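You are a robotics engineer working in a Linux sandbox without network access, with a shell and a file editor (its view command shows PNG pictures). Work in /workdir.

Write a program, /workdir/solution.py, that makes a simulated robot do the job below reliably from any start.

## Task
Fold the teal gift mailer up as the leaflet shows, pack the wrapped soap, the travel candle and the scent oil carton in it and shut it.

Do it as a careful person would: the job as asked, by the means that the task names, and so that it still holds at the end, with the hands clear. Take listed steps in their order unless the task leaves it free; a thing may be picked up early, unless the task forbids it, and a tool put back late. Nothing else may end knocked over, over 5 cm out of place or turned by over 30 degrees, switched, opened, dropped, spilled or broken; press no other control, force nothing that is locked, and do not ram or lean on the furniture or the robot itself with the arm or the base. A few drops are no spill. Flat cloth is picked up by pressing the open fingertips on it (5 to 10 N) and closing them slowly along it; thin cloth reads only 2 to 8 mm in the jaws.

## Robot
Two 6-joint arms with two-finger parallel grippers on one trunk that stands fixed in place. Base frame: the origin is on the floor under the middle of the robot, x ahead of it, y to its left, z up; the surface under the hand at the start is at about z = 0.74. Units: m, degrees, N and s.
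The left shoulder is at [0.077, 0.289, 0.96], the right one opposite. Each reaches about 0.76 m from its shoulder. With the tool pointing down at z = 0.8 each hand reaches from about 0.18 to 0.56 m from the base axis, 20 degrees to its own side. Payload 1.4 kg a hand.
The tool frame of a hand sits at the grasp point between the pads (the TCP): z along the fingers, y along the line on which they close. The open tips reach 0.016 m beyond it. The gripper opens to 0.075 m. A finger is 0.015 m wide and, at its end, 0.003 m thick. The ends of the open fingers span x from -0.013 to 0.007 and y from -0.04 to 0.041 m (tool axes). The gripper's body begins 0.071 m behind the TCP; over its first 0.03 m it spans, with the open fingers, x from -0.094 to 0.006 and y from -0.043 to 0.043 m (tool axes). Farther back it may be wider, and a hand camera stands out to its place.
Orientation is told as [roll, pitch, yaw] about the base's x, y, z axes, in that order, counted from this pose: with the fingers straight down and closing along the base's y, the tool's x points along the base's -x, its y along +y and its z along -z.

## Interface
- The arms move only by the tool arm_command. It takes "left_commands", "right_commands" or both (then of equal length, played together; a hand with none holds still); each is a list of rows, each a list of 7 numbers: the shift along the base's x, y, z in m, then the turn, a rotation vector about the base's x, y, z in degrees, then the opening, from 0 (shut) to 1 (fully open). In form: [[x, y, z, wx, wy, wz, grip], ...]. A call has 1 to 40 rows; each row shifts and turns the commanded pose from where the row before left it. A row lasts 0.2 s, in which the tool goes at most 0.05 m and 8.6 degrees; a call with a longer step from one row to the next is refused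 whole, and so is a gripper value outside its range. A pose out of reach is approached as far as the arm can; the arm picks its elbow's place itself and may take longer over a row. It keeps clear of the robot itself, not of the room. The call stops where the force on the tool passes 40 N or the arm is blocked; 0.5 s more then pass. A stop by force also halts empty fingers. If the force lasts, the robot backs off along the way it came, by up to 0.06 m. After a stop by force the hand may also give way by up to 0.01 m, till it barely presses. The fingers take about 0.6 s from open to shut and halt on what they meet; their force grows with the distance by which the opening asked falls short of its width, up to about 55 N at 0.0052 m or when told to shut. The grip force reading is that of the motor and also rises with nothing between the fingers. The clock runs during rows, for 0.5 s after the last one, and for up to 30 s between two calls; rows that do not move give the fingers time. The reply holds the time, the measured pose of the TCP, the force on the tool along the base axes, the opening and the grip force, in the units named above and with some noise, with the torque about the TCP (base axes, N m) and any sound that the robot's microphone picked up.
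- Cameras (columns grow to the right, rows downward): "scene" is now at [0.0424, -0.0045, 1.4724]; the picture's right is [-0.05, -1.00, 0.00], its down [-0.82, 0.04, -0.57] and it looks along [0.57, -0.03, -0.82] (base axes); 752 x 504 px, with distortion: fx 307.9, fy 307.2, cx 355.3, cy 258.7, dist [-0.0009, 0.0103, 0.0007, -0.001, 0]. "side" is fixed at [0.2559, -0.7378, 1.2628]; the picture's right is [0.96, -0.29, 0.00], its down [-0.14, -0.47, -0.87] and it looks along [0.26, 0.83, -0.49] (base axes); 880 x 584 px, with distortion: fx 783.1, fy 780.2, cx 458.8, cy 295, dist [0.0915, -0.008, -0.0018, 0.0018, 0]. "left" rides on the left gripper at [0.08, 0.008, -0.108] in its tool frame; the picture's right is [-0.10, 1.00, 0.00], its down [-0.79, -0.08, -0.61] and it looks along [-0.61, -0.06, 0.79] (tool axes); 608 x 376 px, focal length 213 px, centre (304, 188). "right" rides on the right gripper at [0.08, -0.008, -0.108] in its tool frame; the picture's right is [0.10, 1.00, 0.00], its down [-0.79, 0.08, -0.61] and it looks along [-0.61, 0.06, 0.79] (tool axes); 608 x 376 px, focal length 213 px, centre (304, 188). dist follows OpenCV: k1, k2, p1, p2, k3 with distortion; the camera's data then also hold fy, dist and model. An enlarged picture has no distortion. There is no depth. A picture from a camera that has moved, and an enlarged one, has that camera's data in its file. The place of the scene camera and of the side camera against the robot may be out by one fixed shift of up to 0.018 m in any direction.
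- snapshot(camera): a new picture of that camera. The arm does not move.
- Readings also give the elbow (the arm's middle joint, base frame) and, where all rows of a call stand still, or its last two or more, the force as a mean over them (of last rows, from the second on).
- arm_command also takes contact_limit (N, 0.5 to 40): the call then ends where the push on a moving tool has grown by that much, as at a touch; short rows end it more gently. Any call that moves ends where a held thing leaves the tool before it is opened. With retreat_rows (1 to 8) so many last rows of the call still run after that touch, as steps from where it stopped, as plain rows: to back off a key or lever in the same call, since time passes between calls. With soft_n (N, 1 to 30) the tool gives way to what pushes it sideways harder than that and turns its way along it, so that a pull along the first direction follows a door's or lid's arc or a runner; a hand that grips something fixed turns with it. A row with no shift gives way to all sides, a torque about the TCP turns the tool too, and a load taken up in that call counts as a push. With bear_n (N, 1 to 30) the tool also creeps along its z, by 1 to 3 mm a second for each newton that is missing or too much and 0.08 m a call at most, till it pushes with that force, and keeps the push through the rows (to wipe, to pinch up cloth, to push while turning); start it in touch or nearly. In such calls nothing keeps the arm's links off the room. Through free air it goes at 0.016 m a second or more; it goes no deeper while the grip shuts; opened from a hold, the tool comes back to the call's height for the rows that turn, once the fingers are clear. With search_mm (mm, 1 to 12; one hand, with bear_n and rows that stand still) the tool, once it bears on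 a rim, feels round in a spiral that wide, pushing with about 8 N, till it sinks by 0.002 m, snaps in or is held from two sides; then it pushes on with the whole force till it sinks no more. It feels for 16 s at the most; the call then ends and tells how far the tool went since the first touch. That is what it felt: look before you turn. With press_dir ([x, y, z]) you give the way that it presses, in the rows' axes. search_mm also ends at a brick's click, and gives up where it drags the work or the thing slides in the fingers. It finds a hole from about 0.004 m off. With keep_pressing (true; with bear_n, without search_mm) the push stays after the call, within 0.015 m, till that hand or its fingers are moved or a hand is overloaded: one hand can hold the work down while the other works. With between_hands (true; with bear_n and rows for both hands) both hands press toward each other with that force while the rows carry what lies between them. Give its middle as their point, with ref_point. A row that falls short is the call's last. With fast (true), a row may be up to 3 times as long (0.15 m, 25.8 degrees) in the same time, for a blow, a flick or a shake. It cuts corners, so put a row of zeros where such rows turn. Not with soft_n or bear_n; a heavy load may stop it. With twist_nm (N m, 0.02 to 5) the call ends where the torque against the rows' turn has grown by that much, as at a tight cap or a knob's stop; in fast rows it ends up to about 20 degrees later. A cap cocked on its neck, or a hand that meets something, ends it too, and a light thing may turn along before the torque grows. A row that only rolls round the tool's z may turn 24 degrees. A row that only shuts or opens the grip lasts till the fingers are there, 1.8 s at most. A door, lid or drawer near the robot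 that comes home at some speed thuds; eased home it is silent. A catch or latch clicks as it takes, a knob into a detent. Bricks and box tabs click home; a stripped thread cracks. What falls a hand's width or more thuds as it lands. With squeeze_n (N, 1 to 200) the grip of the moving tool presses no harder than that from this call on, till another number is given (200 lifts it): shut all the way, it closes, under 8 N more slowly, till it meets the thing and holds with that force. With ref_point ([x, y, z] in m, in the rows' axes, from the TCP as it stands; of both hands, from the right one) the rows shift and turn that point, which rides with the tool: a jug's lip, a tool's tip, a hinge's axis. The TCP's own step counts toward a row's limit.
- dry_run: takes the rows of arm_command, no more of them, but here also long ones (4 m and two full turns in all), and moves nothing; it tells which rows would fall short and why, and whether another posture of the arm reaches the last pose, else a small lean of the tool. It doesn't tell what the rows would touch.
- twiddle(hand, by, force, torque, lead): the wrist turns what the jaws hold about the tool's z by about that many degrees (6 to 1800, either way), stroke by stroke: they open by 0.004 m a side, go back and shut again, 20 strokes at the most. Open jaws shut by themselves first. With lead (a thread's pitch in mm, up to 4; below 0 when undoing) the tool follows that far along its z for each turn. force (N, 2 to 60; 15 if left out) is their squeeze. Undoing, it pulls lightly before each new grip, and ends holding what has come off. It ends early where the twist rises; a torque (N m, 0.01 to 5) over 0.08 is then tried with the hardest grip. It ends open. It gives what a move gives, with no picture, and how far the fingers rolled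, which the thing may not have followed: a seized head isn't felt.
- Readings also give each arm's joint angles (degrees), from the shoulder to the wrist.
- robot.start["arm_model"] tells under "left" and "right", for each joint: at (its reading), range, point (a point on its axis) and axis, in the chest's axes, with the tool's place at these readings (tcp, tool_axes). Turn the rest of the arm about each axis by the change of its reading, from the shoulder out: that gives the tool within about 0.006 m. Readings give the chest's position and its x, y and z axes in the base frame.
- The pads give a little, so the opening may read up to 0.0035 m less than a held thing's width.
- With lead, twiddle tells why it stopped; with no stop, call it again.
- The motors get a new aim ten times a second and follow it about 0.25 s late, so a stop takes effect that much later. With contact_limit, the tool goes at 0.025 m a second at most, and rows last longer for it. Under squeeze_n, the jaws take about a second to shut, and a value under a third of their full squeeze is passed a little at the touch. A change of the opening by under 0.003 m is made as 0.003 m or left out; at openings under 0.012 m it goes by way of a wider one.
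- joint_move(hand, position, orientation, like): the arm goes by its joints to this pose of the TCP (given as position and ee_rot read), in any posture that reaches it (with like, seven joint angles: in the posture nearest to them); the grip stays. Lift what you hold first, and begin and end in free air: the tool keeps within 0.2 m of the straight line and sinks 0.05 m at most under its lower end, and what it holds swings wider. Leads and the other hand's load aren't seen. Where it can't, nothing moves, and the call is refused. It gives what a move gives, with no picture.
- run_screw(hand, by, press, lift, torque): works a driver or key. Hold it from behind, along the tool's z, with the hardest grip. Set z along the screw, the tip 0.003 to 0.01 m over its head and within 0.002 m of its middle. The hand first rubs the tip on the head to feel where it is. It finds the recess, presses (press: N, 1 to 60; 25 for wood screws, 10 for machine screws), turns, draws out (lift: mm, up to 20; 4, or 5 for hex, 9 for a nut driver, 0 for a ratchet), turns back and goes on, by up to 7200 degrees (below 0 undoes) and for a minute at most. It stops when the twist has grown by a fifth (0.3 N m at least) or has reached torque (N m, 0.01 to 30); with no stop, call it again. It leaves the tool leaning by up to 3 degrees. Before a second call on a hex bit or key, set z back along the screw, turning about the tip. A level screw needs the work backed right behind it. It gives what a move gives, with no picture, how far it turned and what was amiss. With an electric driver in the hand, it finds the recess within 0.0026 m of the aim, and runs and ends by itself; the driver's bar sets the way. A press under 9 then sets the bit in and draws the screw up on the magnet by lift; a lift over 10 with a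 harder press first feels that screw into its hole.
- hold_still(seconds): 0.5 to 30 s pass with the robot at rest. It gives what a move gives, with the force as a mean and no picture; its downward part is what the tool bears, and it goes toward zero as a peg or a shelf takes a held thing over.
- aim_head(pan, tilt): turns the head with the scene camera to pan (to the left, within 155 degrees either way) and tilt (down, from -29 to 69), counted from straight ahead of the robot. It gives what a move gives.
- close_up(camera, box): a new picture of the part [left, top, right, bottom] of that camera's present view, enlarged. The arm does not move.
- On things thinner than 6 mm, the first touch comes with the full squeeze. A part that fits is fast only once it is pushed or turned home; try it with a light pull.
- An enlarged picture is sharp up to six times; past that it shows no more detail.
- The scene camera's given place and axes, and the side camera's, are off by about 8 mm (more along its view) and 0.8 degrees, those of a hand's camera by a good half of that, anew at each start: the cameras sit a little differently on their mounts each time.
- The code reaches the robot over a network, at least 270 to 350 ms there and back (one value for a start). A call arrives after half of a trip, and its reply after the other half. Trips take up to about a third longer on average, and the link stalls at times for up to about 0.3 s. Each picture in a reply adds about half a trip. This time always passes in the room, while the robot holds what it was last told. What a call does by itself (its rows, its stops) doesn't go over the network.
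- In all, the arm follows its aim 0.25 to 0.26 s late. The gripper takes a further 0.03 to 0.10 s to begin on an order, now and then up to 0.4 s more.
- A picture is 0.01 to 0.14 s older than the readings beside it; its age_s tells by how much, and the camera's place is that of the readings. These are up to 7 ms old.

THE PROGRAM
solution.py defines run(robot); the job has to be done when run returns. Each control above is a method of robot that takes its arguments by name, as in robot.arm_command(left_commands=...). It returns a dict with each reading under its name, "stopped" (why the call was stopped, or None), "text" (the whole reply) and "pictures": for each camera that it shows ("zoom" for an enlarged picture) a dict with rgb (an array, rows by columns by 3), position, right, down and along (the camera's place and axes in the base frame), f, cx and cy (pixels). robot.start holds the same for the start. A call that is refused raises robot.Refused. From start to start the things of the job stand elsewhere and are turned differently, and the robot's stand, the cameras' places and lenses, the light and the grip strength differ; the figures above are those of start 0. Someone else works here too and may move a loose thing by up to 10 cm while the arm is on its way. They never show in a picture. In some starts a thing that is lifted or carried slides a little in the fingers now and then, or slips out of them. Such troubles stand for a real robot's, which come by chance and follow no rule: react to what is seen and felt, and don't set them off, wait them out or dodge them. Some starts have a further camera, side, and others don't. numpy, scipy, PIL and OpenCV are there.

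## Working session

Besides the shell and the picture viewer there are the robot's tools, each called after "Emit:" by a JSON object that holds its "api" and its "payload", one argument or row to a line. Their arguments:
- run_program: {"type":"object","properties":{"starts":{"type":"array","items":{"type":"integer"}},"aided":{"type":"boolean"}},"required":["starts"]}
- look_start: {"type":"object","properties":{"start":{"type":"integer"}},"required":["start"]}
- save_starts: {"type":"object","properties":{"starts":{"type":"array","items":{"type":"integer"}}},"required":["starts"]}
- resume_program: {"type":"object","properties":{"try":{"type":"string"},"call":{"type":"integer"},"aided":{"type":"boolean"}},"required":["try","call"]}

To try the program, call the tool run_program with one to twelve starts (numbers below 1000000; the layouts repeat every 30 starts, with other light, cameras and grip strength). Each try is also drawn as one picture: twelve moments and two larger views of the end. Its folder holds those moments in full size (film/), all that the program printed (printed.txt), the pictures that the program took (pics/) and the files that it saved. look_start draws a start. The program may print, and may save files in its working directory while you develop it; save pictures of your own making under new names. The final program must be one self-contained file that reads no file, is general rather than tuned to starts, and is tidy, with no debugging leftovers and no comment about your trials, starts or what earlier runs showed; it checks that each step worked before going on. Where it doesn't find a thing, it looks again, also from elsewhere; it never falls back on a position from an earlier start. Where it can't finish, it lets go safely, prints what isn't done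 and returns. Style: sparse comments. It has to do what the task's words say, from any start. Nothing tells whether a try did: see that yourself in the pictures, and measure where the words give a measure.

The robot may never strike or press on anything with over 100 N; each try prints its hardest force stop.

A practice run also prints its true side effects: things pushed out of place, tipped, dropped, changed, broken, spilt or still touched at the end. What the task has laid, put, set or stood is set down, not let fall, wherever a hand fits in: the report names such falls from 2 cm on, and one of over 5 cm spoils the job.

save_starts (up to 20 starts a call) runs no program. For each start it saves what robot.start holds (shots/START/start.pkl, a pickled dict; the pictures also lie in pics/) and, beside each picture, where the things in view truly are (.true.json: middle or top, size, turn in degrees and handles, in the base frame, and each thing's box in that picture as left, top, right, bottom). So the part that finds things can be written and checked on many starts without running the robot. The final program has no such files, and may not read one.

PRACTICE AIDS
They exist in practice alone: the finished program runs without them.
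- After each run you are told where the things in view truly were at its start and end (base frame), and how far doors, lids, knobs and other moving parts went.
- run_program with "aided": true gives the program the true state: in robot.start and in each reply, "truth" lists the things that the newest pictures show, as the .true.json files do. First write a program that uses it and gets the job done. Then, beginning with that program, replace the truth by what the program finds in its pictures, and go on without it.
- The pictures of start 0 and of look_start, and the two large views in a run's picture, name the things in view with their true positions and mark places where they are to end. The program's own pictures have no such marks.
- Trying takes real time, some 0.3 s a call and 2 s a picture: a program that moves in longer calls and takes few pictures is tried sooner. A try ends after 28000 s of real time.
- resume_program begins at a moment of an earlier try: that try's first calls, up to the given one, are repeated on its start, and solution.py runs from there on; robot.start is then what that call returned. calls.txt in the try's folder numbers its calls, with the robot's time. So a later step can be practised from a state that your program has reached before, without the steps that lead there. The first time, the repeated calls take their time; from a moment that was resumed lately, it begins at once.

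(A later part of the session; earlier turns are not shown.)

Emit:
{"api": "resume_program", "payload": {
  "try": "052_start3",
  "call": 300,
  "aided": true
}}

```text
start 3: the program ran to its end; ended at 939 s after 121 calls; force stops 0; side effects: none; picture: runs/053_start3/film.png
truly, at the start (base frame, m): teal gift mailer middle [0.424, 0.196, 0.741], turned -98.0 degrees; wrapped soap middle [0.323, -0.21, 0.759], turned -77.0 degrees; teal gift mailer inside top [0.428, 0.195, 0.743], turned -98.0 degrees; travel candle middle [0.413, -0.198, 0.761], turned -80.0 degrees; scent oil carton middle [0.495, -0.176, 0.761], turned -85.0 degrees; teal gift mailer right front ear middle [0.33, 0.094, 0.741], turned to -0.0 degrees (shut 90.0, open 0.0); teal gift mailer right outer wall middle [0.408, 0.076, 0.741], turned to -0.0 degrees (shut 90.0, open 0.0); teal gift mailer right wall top middle [0.404, 0.045, 0.741], turned to 0.0 degrees (shut 90.0, open 0.0); teal gift mailer front wall middle [0.344, 0.207, 0.741], turned to 0.0 degrees (shut 90.0, open 0.0); teal gift mailer right inner wall middle [0.4, 0.015, 0.741], turned to 0.0 degrees (shut 90.0, open 0.0); teal gift mailer right back ear middle [0.489, 0.073, 0.741], turned to 0.0 degrees (shut 90.0, open 0.0); teal gift mailer back wall middle [0.505, 0.185, 0.741], turned to -0.0 degrees (shut 90.0, open 0.0); teal gift mailer left front ear middle [0.36, 0.319, 0.741], turned to -0.0 degrees (shut 90.0, open 0.0); teal gift mailer left outer wall middle [0.44, 0.316, 0.741], turned to -0.0 degrees (shut 90.0, open 0.0); teal gift mailer right lid wing middle [0.572, 0.073, 0.741], turned to 0.0 degrees (shut 90.0, open 0.0); teal gift mailer left wall top middle [0.444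, 0.346, 0.741], turned to 0.0 degrees (shut 90.0, open 0.0)
truly, at the end (base frame, m): teal gift mailer middle [0.4, 0.038, 0.741], turned -91.0 degrees; wrapped soap middle [0.402, 0.041, 0.753], turned 1.0 degrees; teal gift mailer inside top [0.404, 0.037, 0.743], turned -91.0 degrees; travel candle middle [0.402, -0.009, 0.755], turned -17.0 degrees; scent oil carton middle [0.398, 0.091, 0.755], turned 178.0 degrees; gift goods board middle [0.412, -0.194, 0.744], turned -80.0 degrees; teal gift mailer left wall top middle [0.402, 0.128, 0.797], turned to 82.1 degrees (shut 90.0, open 0.0); teal gift mailer left front ear middle [0.372, 0.128, 0.768], turned to 89.5 degrees (shut 90.0, open 0.0); teal gift mailer left lid wing middle [0.439, 0.12, 0.85], turned to 87.1 degrees (shut 90.0, open 0.0); teal gift mailer left outer wall middle [0.402, 0.131, 0.769], turned to 89.5 degrees (shut 90.0, open 0.0); teal gift mailer left inner wall middle [0.402, 0.124, 0.77], turned to 97.1 degrees (shut 90.0, open 0.0); teal gift mailer right wall top middle [0.398, -0.053, 0.797], turned to 85.9 degrees (shut 90.0, open 0.0); teal gift mailer right front ear middle [0.367, -0.052, 0.768], turned to 89.5 degrees (shut 90.0, open 0.0); teal gift mailer right lid wing middle [0.435, -0.048, 0.85], turned to 83.5 degrees (shut 90.0, open 0.0); teal gift mailer right outer wall middle [0.398, -0.056, 0.769], turned to 89.5 degrees (shut 90.0, open 0.0); teal gift mailer right inner wall middle [0.398, -0.049, 0.77], turned to 93.9 degrees (shut 90.0, open 0.0)
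truly, parts that move: teal gift mailer right front ear turns from 90 (shut) to 0 (open) degrees: -0 at the start, -0 to 89.5 on the way, 89.5 at the end; teal gift mailer right outer wall turns from 90 (shut) to 0 (open) degrees: -0 at the start, -0 to 89.7 on the way, 89.5 at the end; teal gift mailer right wall top turns from 90 (shut) to 0 (open) degrees: 0 at the start, 0 to 86 on the way, 85.9 at the end; teal gift mailer front wall turns from 90 (shut) to 0 (open) degrees: 0 at the start, 0 to 89.5 on the way, 89.5 at the end; teal gift mailer right inner wall turns from 90 (shut) to 0 (open) degrees: 0 at the start, 0 to 95 on the way, 93.9 at the end; teal gift mailer right back ear turns from 90 (shut) to 0 (open) degrees: 0 at the start, 0 to 89.5 on the way, 89.5 at the end; teal gift mailer back wall turns from 90 (shut) to 0 (open) degrees: -0 at the start, -0 to 91.1 on the way, 89.3 at the end; teal gift mailer left front ear turns from 90 (shut) to 0 (open) degrees: -0 at the start, -0 to 90 on the way, 89.5 at the end
80!=85
== fold_wing-3 call 349 t=809
    a57 extra 0.0 lag [ 6.6 -5.2  0.9] r:[  18. -103.  105.] F[-0.6  0.6  0.5] | back=89 lid=-1 Lto=82 Lin=98 Rwi=68 | [399.  39.  -1.] 
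    a84 extra 0.0 lag [ 2.9 -4.5 -0.5] r:[ 16. -86. 108.] F[-0.3  0.8  0.5] | Rwi=91 | [399.  39.  -1.] 
    a110 extra 0.0 lag [-2.  -5.8 -2.6] r:[ 25. -66. 112.] F[0.2 0.1 1.1] | Rwi=122 | [399.  39.  -1.] 
    a137 extra 0.0 lag [-1.1 -2.  -0.3] r:[ 36. -53. 111.] F[1.3 0.6 0.5] | lid=-5 Rwi=144 | [399.  39.  -1.] 
    a163 extra 0.0 lag [-5.  -1.6 -6. ] r:[ 56. -44. 115.] F[ 1.6  0.2 -0.3] | lid=-7 Rwi=172 | [399.  39.  -1.] 
  peak r:[ 56. -44. 115.] F[ 1.6  0.2 -0.3] l:[-12.  88.  38.] F[ -0.8   0.4 -10.8] |  | [399.  39.  -1.] 
  look 372 [400.6  56.2  -0.9] 0.57/156 tuck=3 Lwi=12 Rwi=95 | off [ 1.6 17.2  0.1] Lin 100!=97 Lwi 12!=7 Rto 80!=85
== fold_wing1 call 372 t=850
    a37 extra 0.0 lag [2.3 2.1 0.9] l:[ 34. 115. 105.] F[-2.5 -0.7 -0.3] | lid=-1 Lin=97 Lwi=37 Rwi=84 | [399.  40.  -1.] 
    a62 extra 0.0 lag [4.  1.9 2. ] l:[ 21. 103. 104.] F[-0.7 -2.  -0.2] | Lwi=66 | [399.  40.  -1.] 
    a87 extra 0.0 lag [5.5 4.5 0.7] l:[ 15.  83. 107.] F[-0.5 -0.8  0. ] | Lwi=97 | [399.  40.  -1.] 
    a113 extra 0.0 lag [ 2.2  5.3 -0.3] l:[ 23.  64. 110.] F[ 0.6 -0.3  0.7] | Lwi=124 | [399.  40.  -1.] 
    a138 extra 0.0 lag [0.4 2.7 0.7] l:[ 37.  52. 110.] F[ 1.1 -0.3  0.7] | lid=-4 Lwi=149 | [399.  40.  -1.] 
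    a163 extra 0.0 lag [-0.9 -0.2 -1.5] l:[ 54.  46. 110.] F[ 3.  -1.1 -1.6] | lid=-6 Lwi=172 | [399.  40.  -1.] 
  peak l:[ 54.  46. 110.] F[ 3.  -1.1 -1.6] r:[ -9. -89.  42.] F[  0.2   0.1 -12.8] |  | [399.  40.  -1.] 
  look 397 [400.6  56.9  -0.9] 0.57/155 back=95 lid=-12 tuck=9 Lwi=95 | off [ 1.6 16.9  0.1] Lin 100!=97 Rto 80!=86 Rwi 95!=84
== fold_tuck1 call 397 t=893
  astride 6.0 r:[ 62. -23. 170.] F[-0.1 -0.4  0.5] | lid=-2 Lin=98 Lwi=89 | [399.  38.  -1.] 
  tuck 25 r:[ 60. -24. 170.] F[2.3 0.2 0.2] | tuck=12 | [399.  38.  -1.] 
  tuck 41 r:[ 58. -24. 170.] F[ 2.9  0.5 -0.1] | lid=-1 tuck=28 | [399.  38.  -1.] 
  tuck 56 r:[ 55. -23. 168.] F[ 1.3 -0.8  0.9] | back=88 tuck=44 | [399.  38.  -1.] 
  tuck 72 r:[ 54. -24. 167.] F[-1.2 -2.3  1.9] | tuck=61 | [399.  38.  -1.] 
  ! 416 arm_command stopped in row 7 (right hand): the held thing left the tool; the commanded pose is now the measured one []
  look 421 [401.2  55.3  -0.9] 0.61/158 back=91 lid=-5 tuck=34 Lwi=88 Rwi=82 | off [ 1.2 17.3  0.1] Rto 80!=86 Rin 100!=94
GIVEUP a wing does not stay in
== end call 421 t=939
```

```bash
cd /workdir && wc -l src/*.py && cat mk.sh r.sh p.sh && cat src/a.py src/b.py
```

```text
   65 src/a.py
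  226 src/b.py
   77 src/base0.py
  119 src/c.py
  246 src/d.py
  124 src/dev.py
   70 src/e.py
  176 src/f.py
  193 src/g.py
  261 src/h.py
  109 src/i.py
   98 src/j.py
   87 src/k.py
   46 src/kin0.py
 1897 total
cd /workdir; cat $(ls src/?.py) src/dev.py - > solution.py; python3 -m py_compile solution.py && echo built
# usage: sh r.sh TRY CKNAME 'python statements before work' 'steps'
sh mk.sh <<F
def run(robot):
    j=resume(robot,Job,'$1','$2'); CHEAT[0]=8
    $3
    try: ${4:-j.work(j.folding_steps)}
    except GiveUp as e: print('GIVEUP',e)
    except Stop: return
    ck(j,'end')
F
r=$(ls -d runs/* | tail -1); echo $r; sed -n "${1:-1},${2:-200}p" $r/printed.txt | cut -c1-${3:-175}
"""Fold the gift mailer, pack the three goods and shut it.

Lengths are in mm, angles in degrees, forces in N. The mailer's own frame has its origin on
the table under the middle of the base, X toward the lid and Y to the left.
"""
import re
from collections import Counter

import cv2
import numpy as np
from scipy.ndimage import map_coordinates
from scipy.optimize import lsq_linear
from scipy.spatial.transform import Rotation

TABLE = 740.0
LEFT, RIGHT = 1, -1
SIDES = (LEFT, RIGHT)
NAME = {LEFT: 'left', RIGHT: 'right'}
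EX, EY, EZ = np.eye(3)
DOWN = np.diag([-1.0, 1.0, -1.0])


class GiveUp(Exception):
    """The job cannot be carried on."""


class Halted(Exception):
    """A step did not go as planned and has to be begun again."""


def vec(*values):
    return np.array(values, float)


def sin(angle):
    return np.sin(np.radians(angle))


def cos(angle):
    return np.cos(np.radians(angle))


def unit(v):
    return np.asarray(v, float) / np.linalg.norm(v)


def wrap(angle, period=360):
    return (angle + period / 2) % period - period / 2


def turn(axis, angle):
    """Rotation matrix about a unit axis."""
    x, y, z = axis
    k = np.array([[0, -z, y], [z, 0, -x], [-y, x, 0]])
    return np.eye(3) + sin(angle) * k + (1 - cos(angle)) * k @ k


def from_rotvec(v):
    return Rotation.from_rotvec(v, degrees=True).as_matrix()


def to_rotvec(rot):
    return Rotation.from_matrix(rot).as_rotvec(degrees=True)


# ---------------------------------------------------------------- arms

JOINTS = [0, 1, 3, 4, 5, 6]
STIFFNESS = np.radians([80e3, 80e3, 80e3, 10e3, 10e3, 10e3])  # N mm per degree
FRICTION = vec(400, 600, 600, 80, 80, 80)  # N mm
GIVE = 0.08  # how much the links yield under load, as a share of what the motors show
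STRAIGHT_ELBOW = 30
TIP = vec(-2.5, 0, 16)  # middle of the fingers' end, in the tool frame
FULL_GAP = 75.0


class Arm:
    """Kinematics of one arm: as the motors read it, and as it truly stands."""

    def __init__(self, start, side):
        model = start['arm_model'][NAME[side]]
        chest = np.array(start['chest position'])
        self.side = side
        self.zero = np.array(model['at'])[JOINTS]
        self.range = np.array(model['range'])[JOINTS]
        self.limits = np.maximum(self.range.T + [[2], [-2]], vec(-180, -180, STRAIGHT_ELBOW, -180, -180, -180))
        self.points = 1e3 * (np.array(model['point'])[JOINTS] + chest)
        self.axes = [unit(a) for a in np.array(model['axis'])[JOINTS]]
        self.tcp = 1e3 * (np.array(model['tcp']) + chest)
        self.tool = Rotation.from_matrix(np.array(model['tool_axes']).T).as_matrix()
        self.offsets, self.shift = np.zeros(6), np.zeros(3)
        self.lens_turn, self.lens_shift = np.zeros(3), np.zeros(3)

    def read(self, q):
        """Fingertip, tool axes, Jacobian (per degree) and joint places for these joint angles."""
        rot, move, axes, points = np.eye(3), np.zeros(3), [], []
        for axis, point, angle in zip(self.axes, self.points, q - self.zero):
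            axes.append(rot @ axis)
            points.append(rot @ point + move)
            step = turn(axis, angle)
            move = move + rot @ (point - step @ point)
            rot = rot @ step
        axes, points = np.array(axes), np.array(points)
        tip = rot @ (self.tcp + self.tool @ TIP) + move
        jacobian = np.vstack([np.radians(np.cross(axes, tip - points).T), axes.T])
        return tip, rot @ self.tool, jacobian, points

    def true(self, q):
        tip, rot, jacobian, points = self.read(q + self.offsets)
        return tip + self.shift, rot, jacobian, points + self.shift

    def solve(self, model, tip, rot, q, limits=None):
        """Joint angles for a pose. Where they would pass their limits, the hand leans to keep its tip in place."""
        low, high = self.range.T if limits is None else limits
        q = np.clip(q, low, high)
        for _ in range(30):
            at, axes, jacobian, _ = model(q)
            turns = vec(0.3, 0.15, 0.3)[:, None] * rot.T
            jacobian = np.vstack([jacobian[:3], turns @ jacobian[3:], 0.02 * np.eye(6)])
            error = np.r_[tip - at, turns @ to_rotvec(rot @ axes.T), np.zeros(6)]
            step = np.linalg.lstsq(jacobian, error, rcond=None)[0]
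            if (q + step < low).any() or (q + step > high).any():
                step = lsq_linear(jacobian, error, (low - q, high - q), method='bvls').x
            q = q + step * min(1, 25 / (abs(step).max() + 1e-9))
            if abs(step).max() < 0.01:
                break
        return q

    def guess(self, tip):
        out = tip - self.points[0]
        swing = -self.side * np.degrees(np.arctan2(out[1], out[0]))
        return vec(swing, 35, 90, 40, 90, swing)

    def nearest(self, tip, rot):
        return self.read(self.solve(self.read, tip, rot, self.guess(tip), self.limits))[:2]

    def yielding(self, q, way):
        jacobian = self.true(q)[2]
        return (1 + GIVE) * (np.degrees(jacobian[:3].T) @ way.force + jacobian[3:].T @ way.moment) / STIFFNESS

    def aim(self, way):
        """The joint angles at a waypoint, and those to command so that the hand exerts its load there."""
        q = self.solve(self.true, way.tip, way.rot, self.guess(way.tip), self.limits)
        q = self.solve(self.true, way.tip, way.rot, q, self.limits - self.yielding(q, way))
        return q, np.clip(q + self.yielding(q, way), *self.limits)

    def margin(self, way):
        """How comfortably a waypoint is reached, roughly in degrees; negative if it is not."""
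        q, told = self.aim(way)
        tip, rot, _, _ = self.true(q)
        miss = np.linalg.norm(np.r_[tip - way.tip, to_rotvec(rot @ way.rot.T)])
        tip, rot, _, points = self.read(told)
        body = [tip + rot @ p for p in ([105, 0, -140], [-42, 0, -110], [-42, 0, -210])] + [points[3]]
        slab = min(max(p[0] - 140, p[2] - 880) - r for p, r in zip(body, (25, 65, 40, 45)))
        pole = min(np.hypot(*p[:2]) for p in body) - 130
        return min(abs(told - self.limits).min() - miss, slab / 2, pole / 2)


class Way:
    """A waypoint: true fingertip place, tool axes, finger gap, and the load to exert there."""

    def __init__(self, tip, rot, gap=0.0, force=(0, 0, 0), moment=(0, 0, 0)):
        self.tip, self.rot, self.gap = np.array(tip, float), rot, gap
        self.force, self.moment = np.array(force, float), np.array(moment, float)

    def but(self, shift=0.0, **changes):
        return Way(**{**vars(self), 'tip': self.tip + shift, **changes})


def difference(start, end):
    """The shift of the TCP and the turn that lead from one pose to another."""
    return np.r_[end[0] - start[0] - (end[1] - start[1]) @ TIP, to_rotvec(end[1] @ start[1].T)]


def between(start, end, share):
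    return start[0] + share * (end[0] - start[0]), from_rotvec(share * to_rotvec(end[1] @ start[1].T)) @ start[1]


class Hands:
    """Moves both hands by true poses, and keeps track of what the robot was told."""

    carrying, clicks = False, 0

    def __init__(self, robot):
        self.robot = robot
        self.state = dict(robot.start)
        self.arms = {s: Arm(robot.start, s) for s in SIDES}
        self.told = {s: self.reading(s) for s in SIDES}
        self.gaps = {s: self.gap(s) for s in SIDES}
        self.trims = {s: 1 for s in SIDES}
        self.goals = {}

    def note(self, reply):
        self.state.update(reply)
        self.clicks += str(reply.get('heard')).count('click')
        return reply

    def reading(self, side):
        rot = Rotation.from_euler('xyz', self.state[NAME[side] + '_ee_rot'], degrees=True).as_matrix() @ DOWN
        return 1e3 * np.array(self.state[NAME[side] + '_position']) + rot @ TIP, rot

    def gap(self, side):
        return min(FULL_GAP, 1e3 * self.state[NAME[side] + '_finger_gap'])

    def joints(self, side):
        arm = self.arms[side]
        return arm.solve(arm.read, *self.reading(side), np.array(self.state[NAME[side] + '_joint angles'])[JOINTS])

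    def lag(self, side):
        arm, q = self.arms[side], self.joints(side)
        return q, arm.solve(arm.read, *self.told[side], q) - q

    def pose(self, side):
        q, lag = self.lag(side)
        return self.arms[side].true(q - GIVE * lag)[:2]

    def tip(self, side):
        return self.pose(side)[0]

    def force(self, side):
        """What the fingertip exerts, from how far the soft joints lag behind their aim."""
        q, lag = self.lag(side)
        lever = np.degrees(self.arms[side].true(q)[2][:3].T)
        return np.linalg.lstsq(lever / FRICTION[:, None], STIFFNESS * lag / FRICTION, rcond=None)[0]

    def rows(self, paths, step):
        """The commanded poses and gaps, row by row, each with the number of its waypoint."""
        def longest(pairs, step, angle):
            steps = np.array([difference(a, b) for a, b in pairs]).reshape(-1, 2, 3)
            return (np.linalg.norm(steps, axis=2) / [step, angle]).max()

        rows, poses = [], dict(self.told)
        for leg in range(max(map(len, paths.values()))):
            ways = {s: path[min(leg, len(path) - 1)] for s, path in paths.items()}
            ends = {s: self.arms[s].read(self.arms[s].aim(way)[1])[:2] for s, way in ways.items()}
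            least = int(longest([(poses[s], ends[s]) for s in paths], step, 8)) + 1
            for count in range(least, 4 * least + 4):
                lines = {s: [poses[s]] + [self.arms[s].nearest(*between(poses[s], ends[s], k / count))
                                          for k in range(1, count)] + [ends[s]] for s in paths}
                if longest([pair for line in lines.values() for pair in zip(line, line[1:])], 49, 8.5) < 1:
                    break
            else:
                raise Halted('there is no smooth way')
            rows += [(leg, {s: (lines[s][k + 1], np.clip(ways[s].gap, 0, FULL_GAP)) for s in paths}) for k in range(count)]
            poses.update(ends)
        return rows

    def play(self, rows, **options):
        """One call of the robot. Returns how many rows were done, and why it ended early if it did."""
        sides, commands = list(rows[0][1]), {}
        poses = {s: [self.told[s]] + [row[s][0] for _, row in rows] for s in sides}
        for s in sides:
            commands[NAME[s] + '_commands'] = [
                [*(difference(a, b) / [1e3, 1e3, 1e3, 1, 1, 1]).tolist(), float(row[s][1] / FULL_GAP)]
                for a, b, (_, row) in zip(poses[s], poses[s][1:], rows)]
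        idle = {s: self.reading(s) for s in SIDES if s not in sides}
        reply = self.note(self.robot.arm_command(**commands, **options))
        short = {s: why for s in sides for key, why in reply.items() if key.startswith(NAME[s] + ' hand out of reach')}
        trouble = reply['stopped'] or ' '.join(short.values())
        numbers = re.findall(r'row (\d+)', trouble)
        done = min([int(n) for n in numbers] + [len(rows)])
        for s in sides:
            self.told[s], self.gaps[s] = rows[done - 1][1][s]
        for s, why in short.items():
            length = np.linalg.norm(difference(*poses[s][done - 1:done + 1])[:3])
            lack = 1e3 * float((re.findall(r'short by ([\d.]+) m', why) or [0])[0])
            self.told[s], self.trims[s] = between(*poses[s][done - 1:done + 1], max(0, 1 - lack / (length + 0.1))), 0
        for s in SIDES if reply['stopped'] else ():
            self.told[s], self.trims[s] = idle.get(s) or self.reading(s), 0
        return done, trouble

    def move(self, paths, step=35.0, rest=0, **options):
        """Play a path (or one waypoint) for each hand named."""
        paths = {s: p if isinstance(p, list) else [p] for s, p in paths.items()}
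        self.goals.update({s: path[-1] for s, path in paths.items()})
        rows = self.rows(paths, step)
        rows += rows[-1:] * rest
        for first in range(0, len(rows), 40):
            done, trouble = self.play(rows[first:first + 40], **options)
            if 'left the tool' in trouble and not self.carrying:
                # Card sliding out of open jaws stops the call and takes the load off both hands.
                leg = rows[first + done - 1][0]
                return self.move({s: paths.get(s, [])[leg:] or self.goals[s] for s in self.goals}, step, rest, **options)
            if trouble:
                raise Halted(trouble)

    def trim(self, side):
        """With the hand at rest in free air, correct the record of what it was told."""
        self.trims[side] += 1
        self.told[side] = between(self.told[side], self.reading(side), max(1 / self.trims[side], 0.1))
```

```bash
cd /workdir && cat src/c.py src/d.py
```

```text
# ---------------------------------------------------------------- the mailer

CARD = 2.5
ROLL = {'outer': 90, 'top': 80, 'inner': 100}  # the creases of a finished side wall


class Panel:
    """A rigid piece of the blank. Its outline is given flat, and it folds up about its crease."""

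    def __init__(self, parent, crease, outward, outline, creased, holes=()):
        self.parent = parent
        self.crease = vec(*crease, CARD / 2)
        self.outward = vec(*outward, 0)
        self.axis = np.cross(self.outward, EZ)
        outline = np.array(outline, float)
        hull = cv2.convexHull(outline.astype('float32'))[:, 0].astype(float)
        sides = np.roll(hull, -1, 0) - hull
        self.normals = sides[:, ::-1] * [1, -1] / np.linalg.norm(sides, axis=1)[:, None]
        self.limits = (self.normals * hull).sum(1)
        self.outline = np.c_[outline, np.full(len(outline), CARD / 2)]
        marks = []
        for loop, sign in [(outline, 1)] + [(np.array(h, float), -1) for h in holes]:
            sign *= np.sign(cv2.contourArea(loop.astype('float32'), True))
            for i, (a, b) in enumerate(zip(loop, np.roll(loop, -1, 0))):
                length = np.linalg.norm(b - a)
                normal = sign * (b - a)[::-1] * [1, -1] / length
                count = int(length / 5) if length > 6 else 0
                cut = loop is not outline or i not in creased
                marks += [[*(a + (b - a) * (k + 0.5) / count), CARD / 2, *normal, 0, cut] for k in range(count)]
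        self.marks = np.array(marks).reshape(-1, 7)


def both_halves(half):
    return half + [(x, -y) for x, y in half[::-1]]


def make_panels():
    slots = [[(a * 17, b * 84.7), (a * 39.7, b * 84.7), (a * 39.7, b * 89.4), (a * 17, b * 89.4)]
             for a in (1, -1) for b in (1, -1)]
    panels = {
        'base': Panel(None, (0, 0), (1, 0), both_halves([(-54.1, 93.3), (54.1, 93.3)]), range(4), slots),
        'front': Panel('base', (-54.1, 0), (-1, 0), both_halves(
            [(-54.1, 91.1), (-108.7, 91.1), (-108.7, 10.8), (-103.3, 9.4), (-98.6, 3.5)]), (0, 8, 9)),
        'back': Panel('base', (54.1, 0), (1, 0), both_halves([(54.1, 91.1), (109.3, 91.1)]), range(4)),
        'lid': Panel('back', (108.7, 0), (1, 0), both_halves([(108.7, 83), (213.5, 83)]), range(4)),
        'tuck': Panel('lid', (212.3, 0), (1, 0), both_halves(
            [(212.3, 77.6), (239, 77.6), (248, 75.8), (255.3, 71), (260, 63.7), (261.8, 55)]), (11,))}
    ear = [(57.3, 89.8), (57.3, 136.3), (61, 140.2), (91.2, 140.2), (105.3, 115), (107, 89.8)]
    for side in SIDES:
        for name, parent, crease, outline, creased in (
                ('front ear', 'front', 89.8, [(-x, y) for x, y in ear], (5,)),
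                ('back ear', 'back', 89.8, ear, (5,)),
                ('outer', 'base', 93.3, [(55.3, 93.3), (55.3, 149.5), (-55.3, 149.5), (-55.3, 93.3)], (1, 3)),
                ('top', ('outer', side), 148.2, [(51, 148.2), (51, 156.3), (-51, 156.3), (-51, 148.2)], (1, 3)),
                ('inner', ('top', side), 155.1, [
                    (51, 155.1), (48.4, 208.8), (38.5, 208.8), (17.5, 208.8), (-17.5, 208.8), (-38.5, 208.8),
                    (-48.4, 208.8), (-51, 155.1)], (2, 4, 7)),
                ('wing', 'lid', 81.7, [
                    (111.3, 81.7), (112.5, 90), (116, 97), (121.5, 104.5), (130, 112.5), (141.5, 120),
                    (155.3, 128.3), (190.6, 128.3), (206.7, 81.7)], (8,))):
            panels[name, side] = Panel(
                parent, (0, side * crease), (0, side), [(x, side * y) for x, y in outline], creased)
    return panels


PANELS = make_panels()


class Mailer:
    """Where the mailer lies (x, y, heading) and how far each crease is folded."""

    def __init__(self, place, angles=None):
        self.place = np.array(place, float)
        self.angles = dict(angles or {name: 0.0 for name in PANELS})

    def folded(self, changes):
        return Mailer(self.place, {**self.angles, **changes})

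    @property
    def rot(self):
        return turn(EZ, self.place[2])

    def at(self, *point):
        return vec(*self.place[:2], TABLE) + self.rot @ vec(*point)

    def way(self, *direction):
        return self.rot @ vec(*direction)

    def local(self, point):
        return (point - self.at(0, 0, 0)) @ self.rot

    def frames(self):
        """For each panel, the rotation and shift that take its flat outline into the room."""
        frames = {'base': (self.rot, self.at(0, 0, 0))}
        for name, panel in PANELS.items():
            if panel.parent:
                rot, shift = frames[panel.parent]
                fold = turn(panel.axis, self.angles[name])
                frames[name] = rot @ fold, shift + rot @ (panel.crease - fold @ panel.crease)
        return frames

    def corners(self):
        return [PANELS[name].outline @ rot.T + shift for name, (rot, shift) in self.frames().items()]

    def exposed(self):
        """The panels whose edges are not covered by others."""
        covered = [(ear, s) for s in SIDES if self.rolled(s) > 250 for ear in ('front ear', 'back ear')]
        return [name for name in PANELS if name not in covered + ['base'] * bool(self.angles['front'] > 60)]

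    def rolled(self, side):
        """The angle of a side's inner wall against the table."""
        return sum(self.angles[name, side] for name in ROLL)


def carried_by(name):
    """A panel and all that hangs on it."""
    return [name] + [n for child, p in PANELS.items() if p.parent == name for n in carried_by(child)]


# ---------------------------------------------------------------- pictures

MAP_CORNER, CELL = vec(-300, -700), 4


class View:
    """A picture with its camera."""

    def __init__(self, picture):
        self.rgb = picture['rgb'].astype('float32')
        self.rot = Rotation.from_matrix(np.c_[picture['right'], picture['down'], picture['along']]).as_matrix()
        self.eye = 1e3 * np.array(picture['position'])
        self.f, self.centre = picture['f'], vec(picture['cx'], picture['cy'])
        self.size = vec(*self.rgb.shape[1::-1])
        red, green, blue = cv2.GaussianBlur(self.rgb, (0, 0), 0.8).transpose(2, 0, 1)
        self.teal = ((green + blue) / 2 - red > 0.2 * green + 3) & (green > 0.8 * blue)
        wood = (red > green) & (green > 1.1 * blue) & (red > np.percentile(red, 70))
        # This mix of colours is zero both on the table and on the card's dark cut edges.
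        self.card = green - red * (np.median(green[wood] / red[wood]) if wood.sum() > 100 else 0.82)

    def project(self, points):
        seen = (points - self.eye) @ self.rot
        return self.centre + self.f * seen[..., :2] / np.maximum(seen[..., 2:], 1e-3)

    def shows(self, pixels, border=3):
        return ((pixels > border) & (pixels < self.size - 1 - border)).all(-1)

    def from_above(self, image, height=TABLE):
        """An image in this view as a map of a level plane: rows run along x, columns along y."""
        x, y = np.meshgrid(*(np.arange(a, a + 1400, CELL) for a in MAP_CORNER), indexing='ij')
        grid = self.project(np.stack([x, y, np.full(x.shape, height)], -1)).astype('float32')
        return cv2.remap(image.astype('float32'), grid, None, cv2.INTER_LINEAR)

    def onto(self, points, height=TABLE):
        """Where on a level plane these points seem to be."""
        return self.eye + (points - self.eye) * (height - self.eye[2]) / (points[..., 2:] - self.eye[2])


def filled(polygons, size):
    image = np.zeros(size, 'uint8')
    for corners in polygons:
        cv2.fillPoly(image, [np.round(16 * corners).astype('int32')], 1, shift=4)
    return image


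def silhouette(mailer, view):
    return filled([view.project(c) for c in mailer.corners() if ((c - view.eye) @ view.rot[:, 2]).min() > 15],
                  view.teal.shape)


def sample(image, pixels, order=1):
    return map_coordinates(image, [pixels[..., 1], pixels[..., 0]], order=order, mode='nearest')


def first_hits(frames, eye, points):
    """For the rays from the eye through the points: how far along (1 at the point) each panel is met."""
    hits = np.full((len(PANELS), len(points)), np.inf)
    for row, (name, panel) in zip(hits, PANELS.items()):
        rot, shift = frames[name]
        origin, rays = (eye - shift) @ rot, (points - eye) @ rot
        share = (CARD / 2 - origin[2]) / np.where(abs(rays[:, 2]) < 1e-9, 1e-9, rays[:, 2])
        inside = ((origin[:2] + share[:, None] * rays[:, :2]) @ panel.normals.T < panel.limits).all(1)
        row[inside & (share > 0)] = share[inside & (share > 0)]
    return hits


def outline_marks(mailer, view):
    """Points on those panel edges that should show, with the direction off the card in the picture."""
    frames, order = mailer.frames(), list(PANELS)
    points, outs, faces, cuts, owners = [], [], [], [], []
    for name in mailer.exposed():
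        (rot, shift), marks = frames[name], PANELS[name].marks
        middle = marks[:, :3] @ rot.T + shift
        face = np.sign((view.eye - middle) @ rot[:, 2])[:, None] * rot[:, 2]
        points.append(middle + face * CARD / 2)
        outs.append(marks[:, 3:6] @ rot.T)
        faces.append(face)
        cuts.append(marks[:, 6] > 0)
        owners.append(np.full(len(marks), order.index(name)))
    points, outs, faces, cuts, owners = map(np.concatenate, (points, outs, faces, cuts, owners))
    pixels = view.project(points)
    along = view.project(points + 0.1 * np.cross(faces, outs)) - pixels
    normals = along[:, ::-1] * [1, -1] / (np.linalg.norm(along, axis=1)[:, None] + 1e-12)
    spread = ((view.project(points + 0.1 * outs) - pixels) * normals).sum(1) * 10
    normals *= np.sign(spread)[:, None]
    rim = ((view.project(points - CARD * faces) - pixels) * normals).sum(1)
    depth = (points - view.eye) @ view.rot[:, 2]
    hidden = first_hits(frames, view.eye, points)
    hidden[owners, np.arange(len(points))] = np.inf
    beyond = points + np.c_[normals, np.zeros(len(points))] @ view.rot.T * np.maximum(2.5, 2 * depth / view.f)[:, None]
    bare = np.isinf(first_hits(frames, view.eye, beyond)).all(0)
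    keep = (view.shows(pixels) & (depth > 30) & (hidden.min(0) > 1 - 1 / np.maximum(depth, 1))
            & (abs(spread) * depth / view.f > 0.12) & (bare | cuts & (rim > 0.6)))
    return points[keep], pixels[keep], normals[keep], owners[keep]


def edge_strength(view, pixels, normals, offsets):
    """How sharply the card ends at each offset (in pixels, half a pixel apart) from each mark."""
    steps = np.arange(offsets[0] - 1.5, offsets[-1] + 1.1, 0.5)
    places = pixels[:, None] + steps[:, None] * normals[:, None]
    card = sample(view.card, places)
    return (card[:, 1:-4] - card[:, 5:]) / (abs(card[:, :-5]) + 15) * sample(view.teal, places[:, :-5], 0), card


def match_edges(view, pixels, normals, reach):
    """For each mark, how far off the card's edge is found, and whether it is found at all."""
    offsets = np.arange(-reach - 0.5, reach + 0.6, 0.5)
    strength, card = edge_strength(view, pixels, normals, offsets)
    drop = (card[:, 1:-4] - card[:, 5:]) * (strength > 0.1)
    best = np.argmax(drop * np.exp(-0.4 * (offsets / reach) ** 2), 1)
    found = (best > 0) & (best < len(offsets) - 1)
    rows, best = np.arange(len(best)), np.clip(best, 1, len(offsets) - 2)
    a, b, c = (drop[rows, best + k] for k in (-1, 0, 1))
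    fine = np.clip(0.5 * (a - c) / np.minimum(a - 2 * b + c, -1e-6), -1, 1)
    return offsets[best] + 0.5 * fine, found & (strength[rows, best] > 0.14)


def fit_edges(mailer, view, reaches, camera=None, place=None, creases=None):
    """Draw the model onto the card's edges. The arguments give the leeway of the camera (degrees, mm),
    of the mailer's place and of the creases. Returns the share and the number of marks that fit."""
    creases, order = creases or {}, list(PANELS)
    leeway = np.r_[np.repeat(camera or (), 3), place or (), list(creases.values())]
    moved = np.zeros(len(leeway))
    for reach in reaches:
        points, pixels, normals, owners = outline_marks(mailer, view)
        if len(points) < 10:
            return 0.0, 0
        misses, found = match_edges(view, pixels, normals, reach)
        seen = (points - view.eye) @ view.rot
        pull = np.c_[normals, -(normals * seen[:, :2]).sum(1) / seen[:, 2]] * view.f / seen[:, 2:] @ view.rot.T
        columns, frames = [], mailer.frames()
        if camera:
            columns += [*-np.radians(np.cross(points - view.eye, pull)).T, *-pull.T]
        if place:
            columns += [*pull.T[:2], np.radians(np.cross(points - mailer.at(0, 0, 0), pull)[:, 2])]
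        for name in creases:
            (rot, shift), panel = frames[name], PANELS[name]
            lever = np.cross(points - (rot @ panel.crease + shift), pull) @ rot @ panel.axis
            columns.append(np.radians(lever) * np.isin(owners, [order.index(n) for n in carried_by(name)]))
        jacobian, step = np.array(columns).T, np.zeros(len(leeway))
        prior = (max(0.7, reach / 3) / leeway) ** 2
        for _ in range(5):
            weights = found / (1 + ((misses - jacobian @ step) / max(0.6, reach / 5)) ** 2)
            step = np.linalg.solve(jacobian.T @ (jacobian * weights[:, None]) + np.diag(prior),
                                   jacobian.T @ (weights * misses) - prior * moved)
        good = found & (abs(misses - jacobian @ step) < 1.2)
        moved += step
        if camera:
            view.rot, view.eye, step = from_rotvec(step[:3]) @ view.rot, view.eye + step[3:6], step[6:]
        if place:
            mailer.place, step = mailer.place + step[:3], step[3:]
        for name, change in zip(creases, step):
            mailer.angles[name] += change
    return good.mean(), int(good.sum())


def agreement(mailer, view):
    """How well the model explains a picture, and which panels have edges that are not where they should be."""
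    _, pixels, normals, owners = outline_marks(mailer, view)
    misses, found = match_edges(view, pixels, normals, 2)
    good = found & (abs(misses) < 1.5)
    area = (silhouette(mailer, view) != view.teal).sum() * (np.linalg.norm(mailer.at(0, 0, 0) - view.eye) / view.f) ** 2
    amiss = [name for i, name in enumerate(PANELS) if good[owners == i].sum() < 0.6 * (owners == i).sum()]
    return good.sum() - 0.5 * (~good).sum() - area / 40, amiss


def read_creases(mailer, view, creases):
    """Fit the mailer's place and creases to a picture, searching for panels that are not where expected."""
    def settled(start, reaches, names):
        fit_edges(start, view, reaches, place=(3, 3, 1.5), creases={name: 8 for name in names})
        return start

    expected, mailer = mailer.angles, settled(mailer.folded({}), [14, 9, 5, 3, 2], creases)

    def merit(m):
        return agreement(m, view)[0] - sum(min(abs(m.angles[n] - expected[n]), 30) for n in creases) / 15

    for name in creases:
        group = [n for n in carried_by(name) if n in creases]
        if set(agreement(mailer, view)[1]) & set(carried_by(name)):
            starts = [{name: angle} for angle in range(-30 * (len(group) == 1), 121, 12)]
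            if name[0] == 'outer':
                starts += [{(n, name[1]): k * angle for n, angle in ROLL.items()} for k in np.arange(0, 1.01, 0.1)]
            mailer = max([mailer] + [settled(mailer.folded(s), [14, 7, 3], group) for s in starts], key=merit)
    return settled(mailer, [4, 2, 2], creases)


def find_mailer(view, mailer, turns, reach):
    """The rough place of the mailer in its present shape, and how well that shape fits there."""
    teal, best = view.from_above(view.teal), (-1, None)
    cells = MAP_CORNER + CELL * (np.indices(np.array(teal.shape) - 160).transpose(1, 2, 0) + 80)
    near = (np.linalg.norm(cells - mailer.place[:2], axis=2) < reach).astype('uint8')
    for change in turns:
        turned = Mailer(mailer.place + change * EZ, mailer.angles)
        shape = filled([(view.onto(c) - turned.at(0, 0, 0))[:, 1::-1] / CELL + 80 for c in turned.corners()], (161, 161))
        weights = ((2.0 * shape - cv2.dilate(shape, np.ones((11, 11)))) / shape.sum()).astype('float32')
        _, score, _, (column, row) = cv2.minMaxLoc(cv2.matchTemplate(teal, weights, cv2.TM_CCORR), near)
        best = max(best, (score, (*cells[row, column], wrap(turned.place[2]))))
    return Mailer(best[1], mailer.angles), best[0]


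class Table:
    """Where the table's front edge is, and how much bare table there is around each point."""

    def __init__(self, view, mailer):
        rgb = cv2.GaussianBlur(view.from_above(view.rgb), (0, 0), 0.7) + 1
        own = cv2.dilate(view.from_above(silhouette(mailer, view)), np.ones((5, 5))) > 0.1
        near = cv2.dilate(own.astype('uint8'), np.ones((41, 41))) > 0
        ratio = np.log(rgb / np.median(rgb[near & ~own & (rgb[..., 0] > 1.35 * rgb[..., 2])], 0))
        bare = own | (np.ptp(ratio, axis=2) < 0.22) & (ratio.mean(2) > -0.5)
        bare = cv2.morphologyEx(bare.astype('uint8'), cv2.MORPH_CLOSE, np.ones((3, 3)))
        row, column = ((mailer.place[:2] - MAP_CORNER) / CELL).astype(int)
        edge = row - np.argmax(bare[row::-1, max(0, column - 70):column + 50].mean(1) < 0.45)
        bare[:edge + 7] = 1
        self.edge = MAP_CORNER[0] + CELL * edge
        self.room = CELL * cv2.distanceTransform(bare, cv2.DIST_L2, 5)

    def clearance(self, points):
        return sample(self.room, (points[:, 1::-1] - MAP_CORNER[::-1]) / CELL).min()


def slide_onto_card(mailer, view, reach=60):
    """Turn a camera that is some degrees out till the model roughly covers the card in its picture."""
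    shape = silhouette(mailer, view)
    lit = view.rgb.max(2) > 0.4 * np.percentile(view.rgb, 80)
    evidence = np.pad(np.where(view.teal, 1, -1.0 * lit).astype('float32'), reach)
    spot = cv2.minMaxLoc(cv2.matchTemplate(evidence, shape.astype('float32') - 0.5, cv2.TM_CCORR))[3]
    right, down = np.degrees((vec(*spot) - reach) / view.f)
    view.rot = view.rot @ from_rotvec([down, -right, 0])


def find_fingertip(rgb, pixel, reach=26):
    """The top of the dark finger whose tip is expected near this pixel."""
    left, top = np.round(pixel - reach).astype(int)
    patch = cv2.resize(rgb[top:top + 2 * reach + 12, left:left + 2 * reach].max(2), None, fx=4, fy=4)
    dark = patch < (np.percentile(patch[-40:], 8) + np.median(patch[:40])) / 2
    count, labels, stats, _ = cv2.connectedComponentsWithStats(dark.astype('uint8'))
    if count < 2:
        return None
    rows, columns = np.nonzero(labels == 1 + np.argmax(stats[1:, 4]))
    near = rows < rows.min() + 6
    if rows.min() == 0 or np.ptp(columns[near]) > 40:
        return None
    return vec(left, top) + (vec(columns[near].mean(), rows.min() - 0.5) + 0.5) / 4 - 0.5
```

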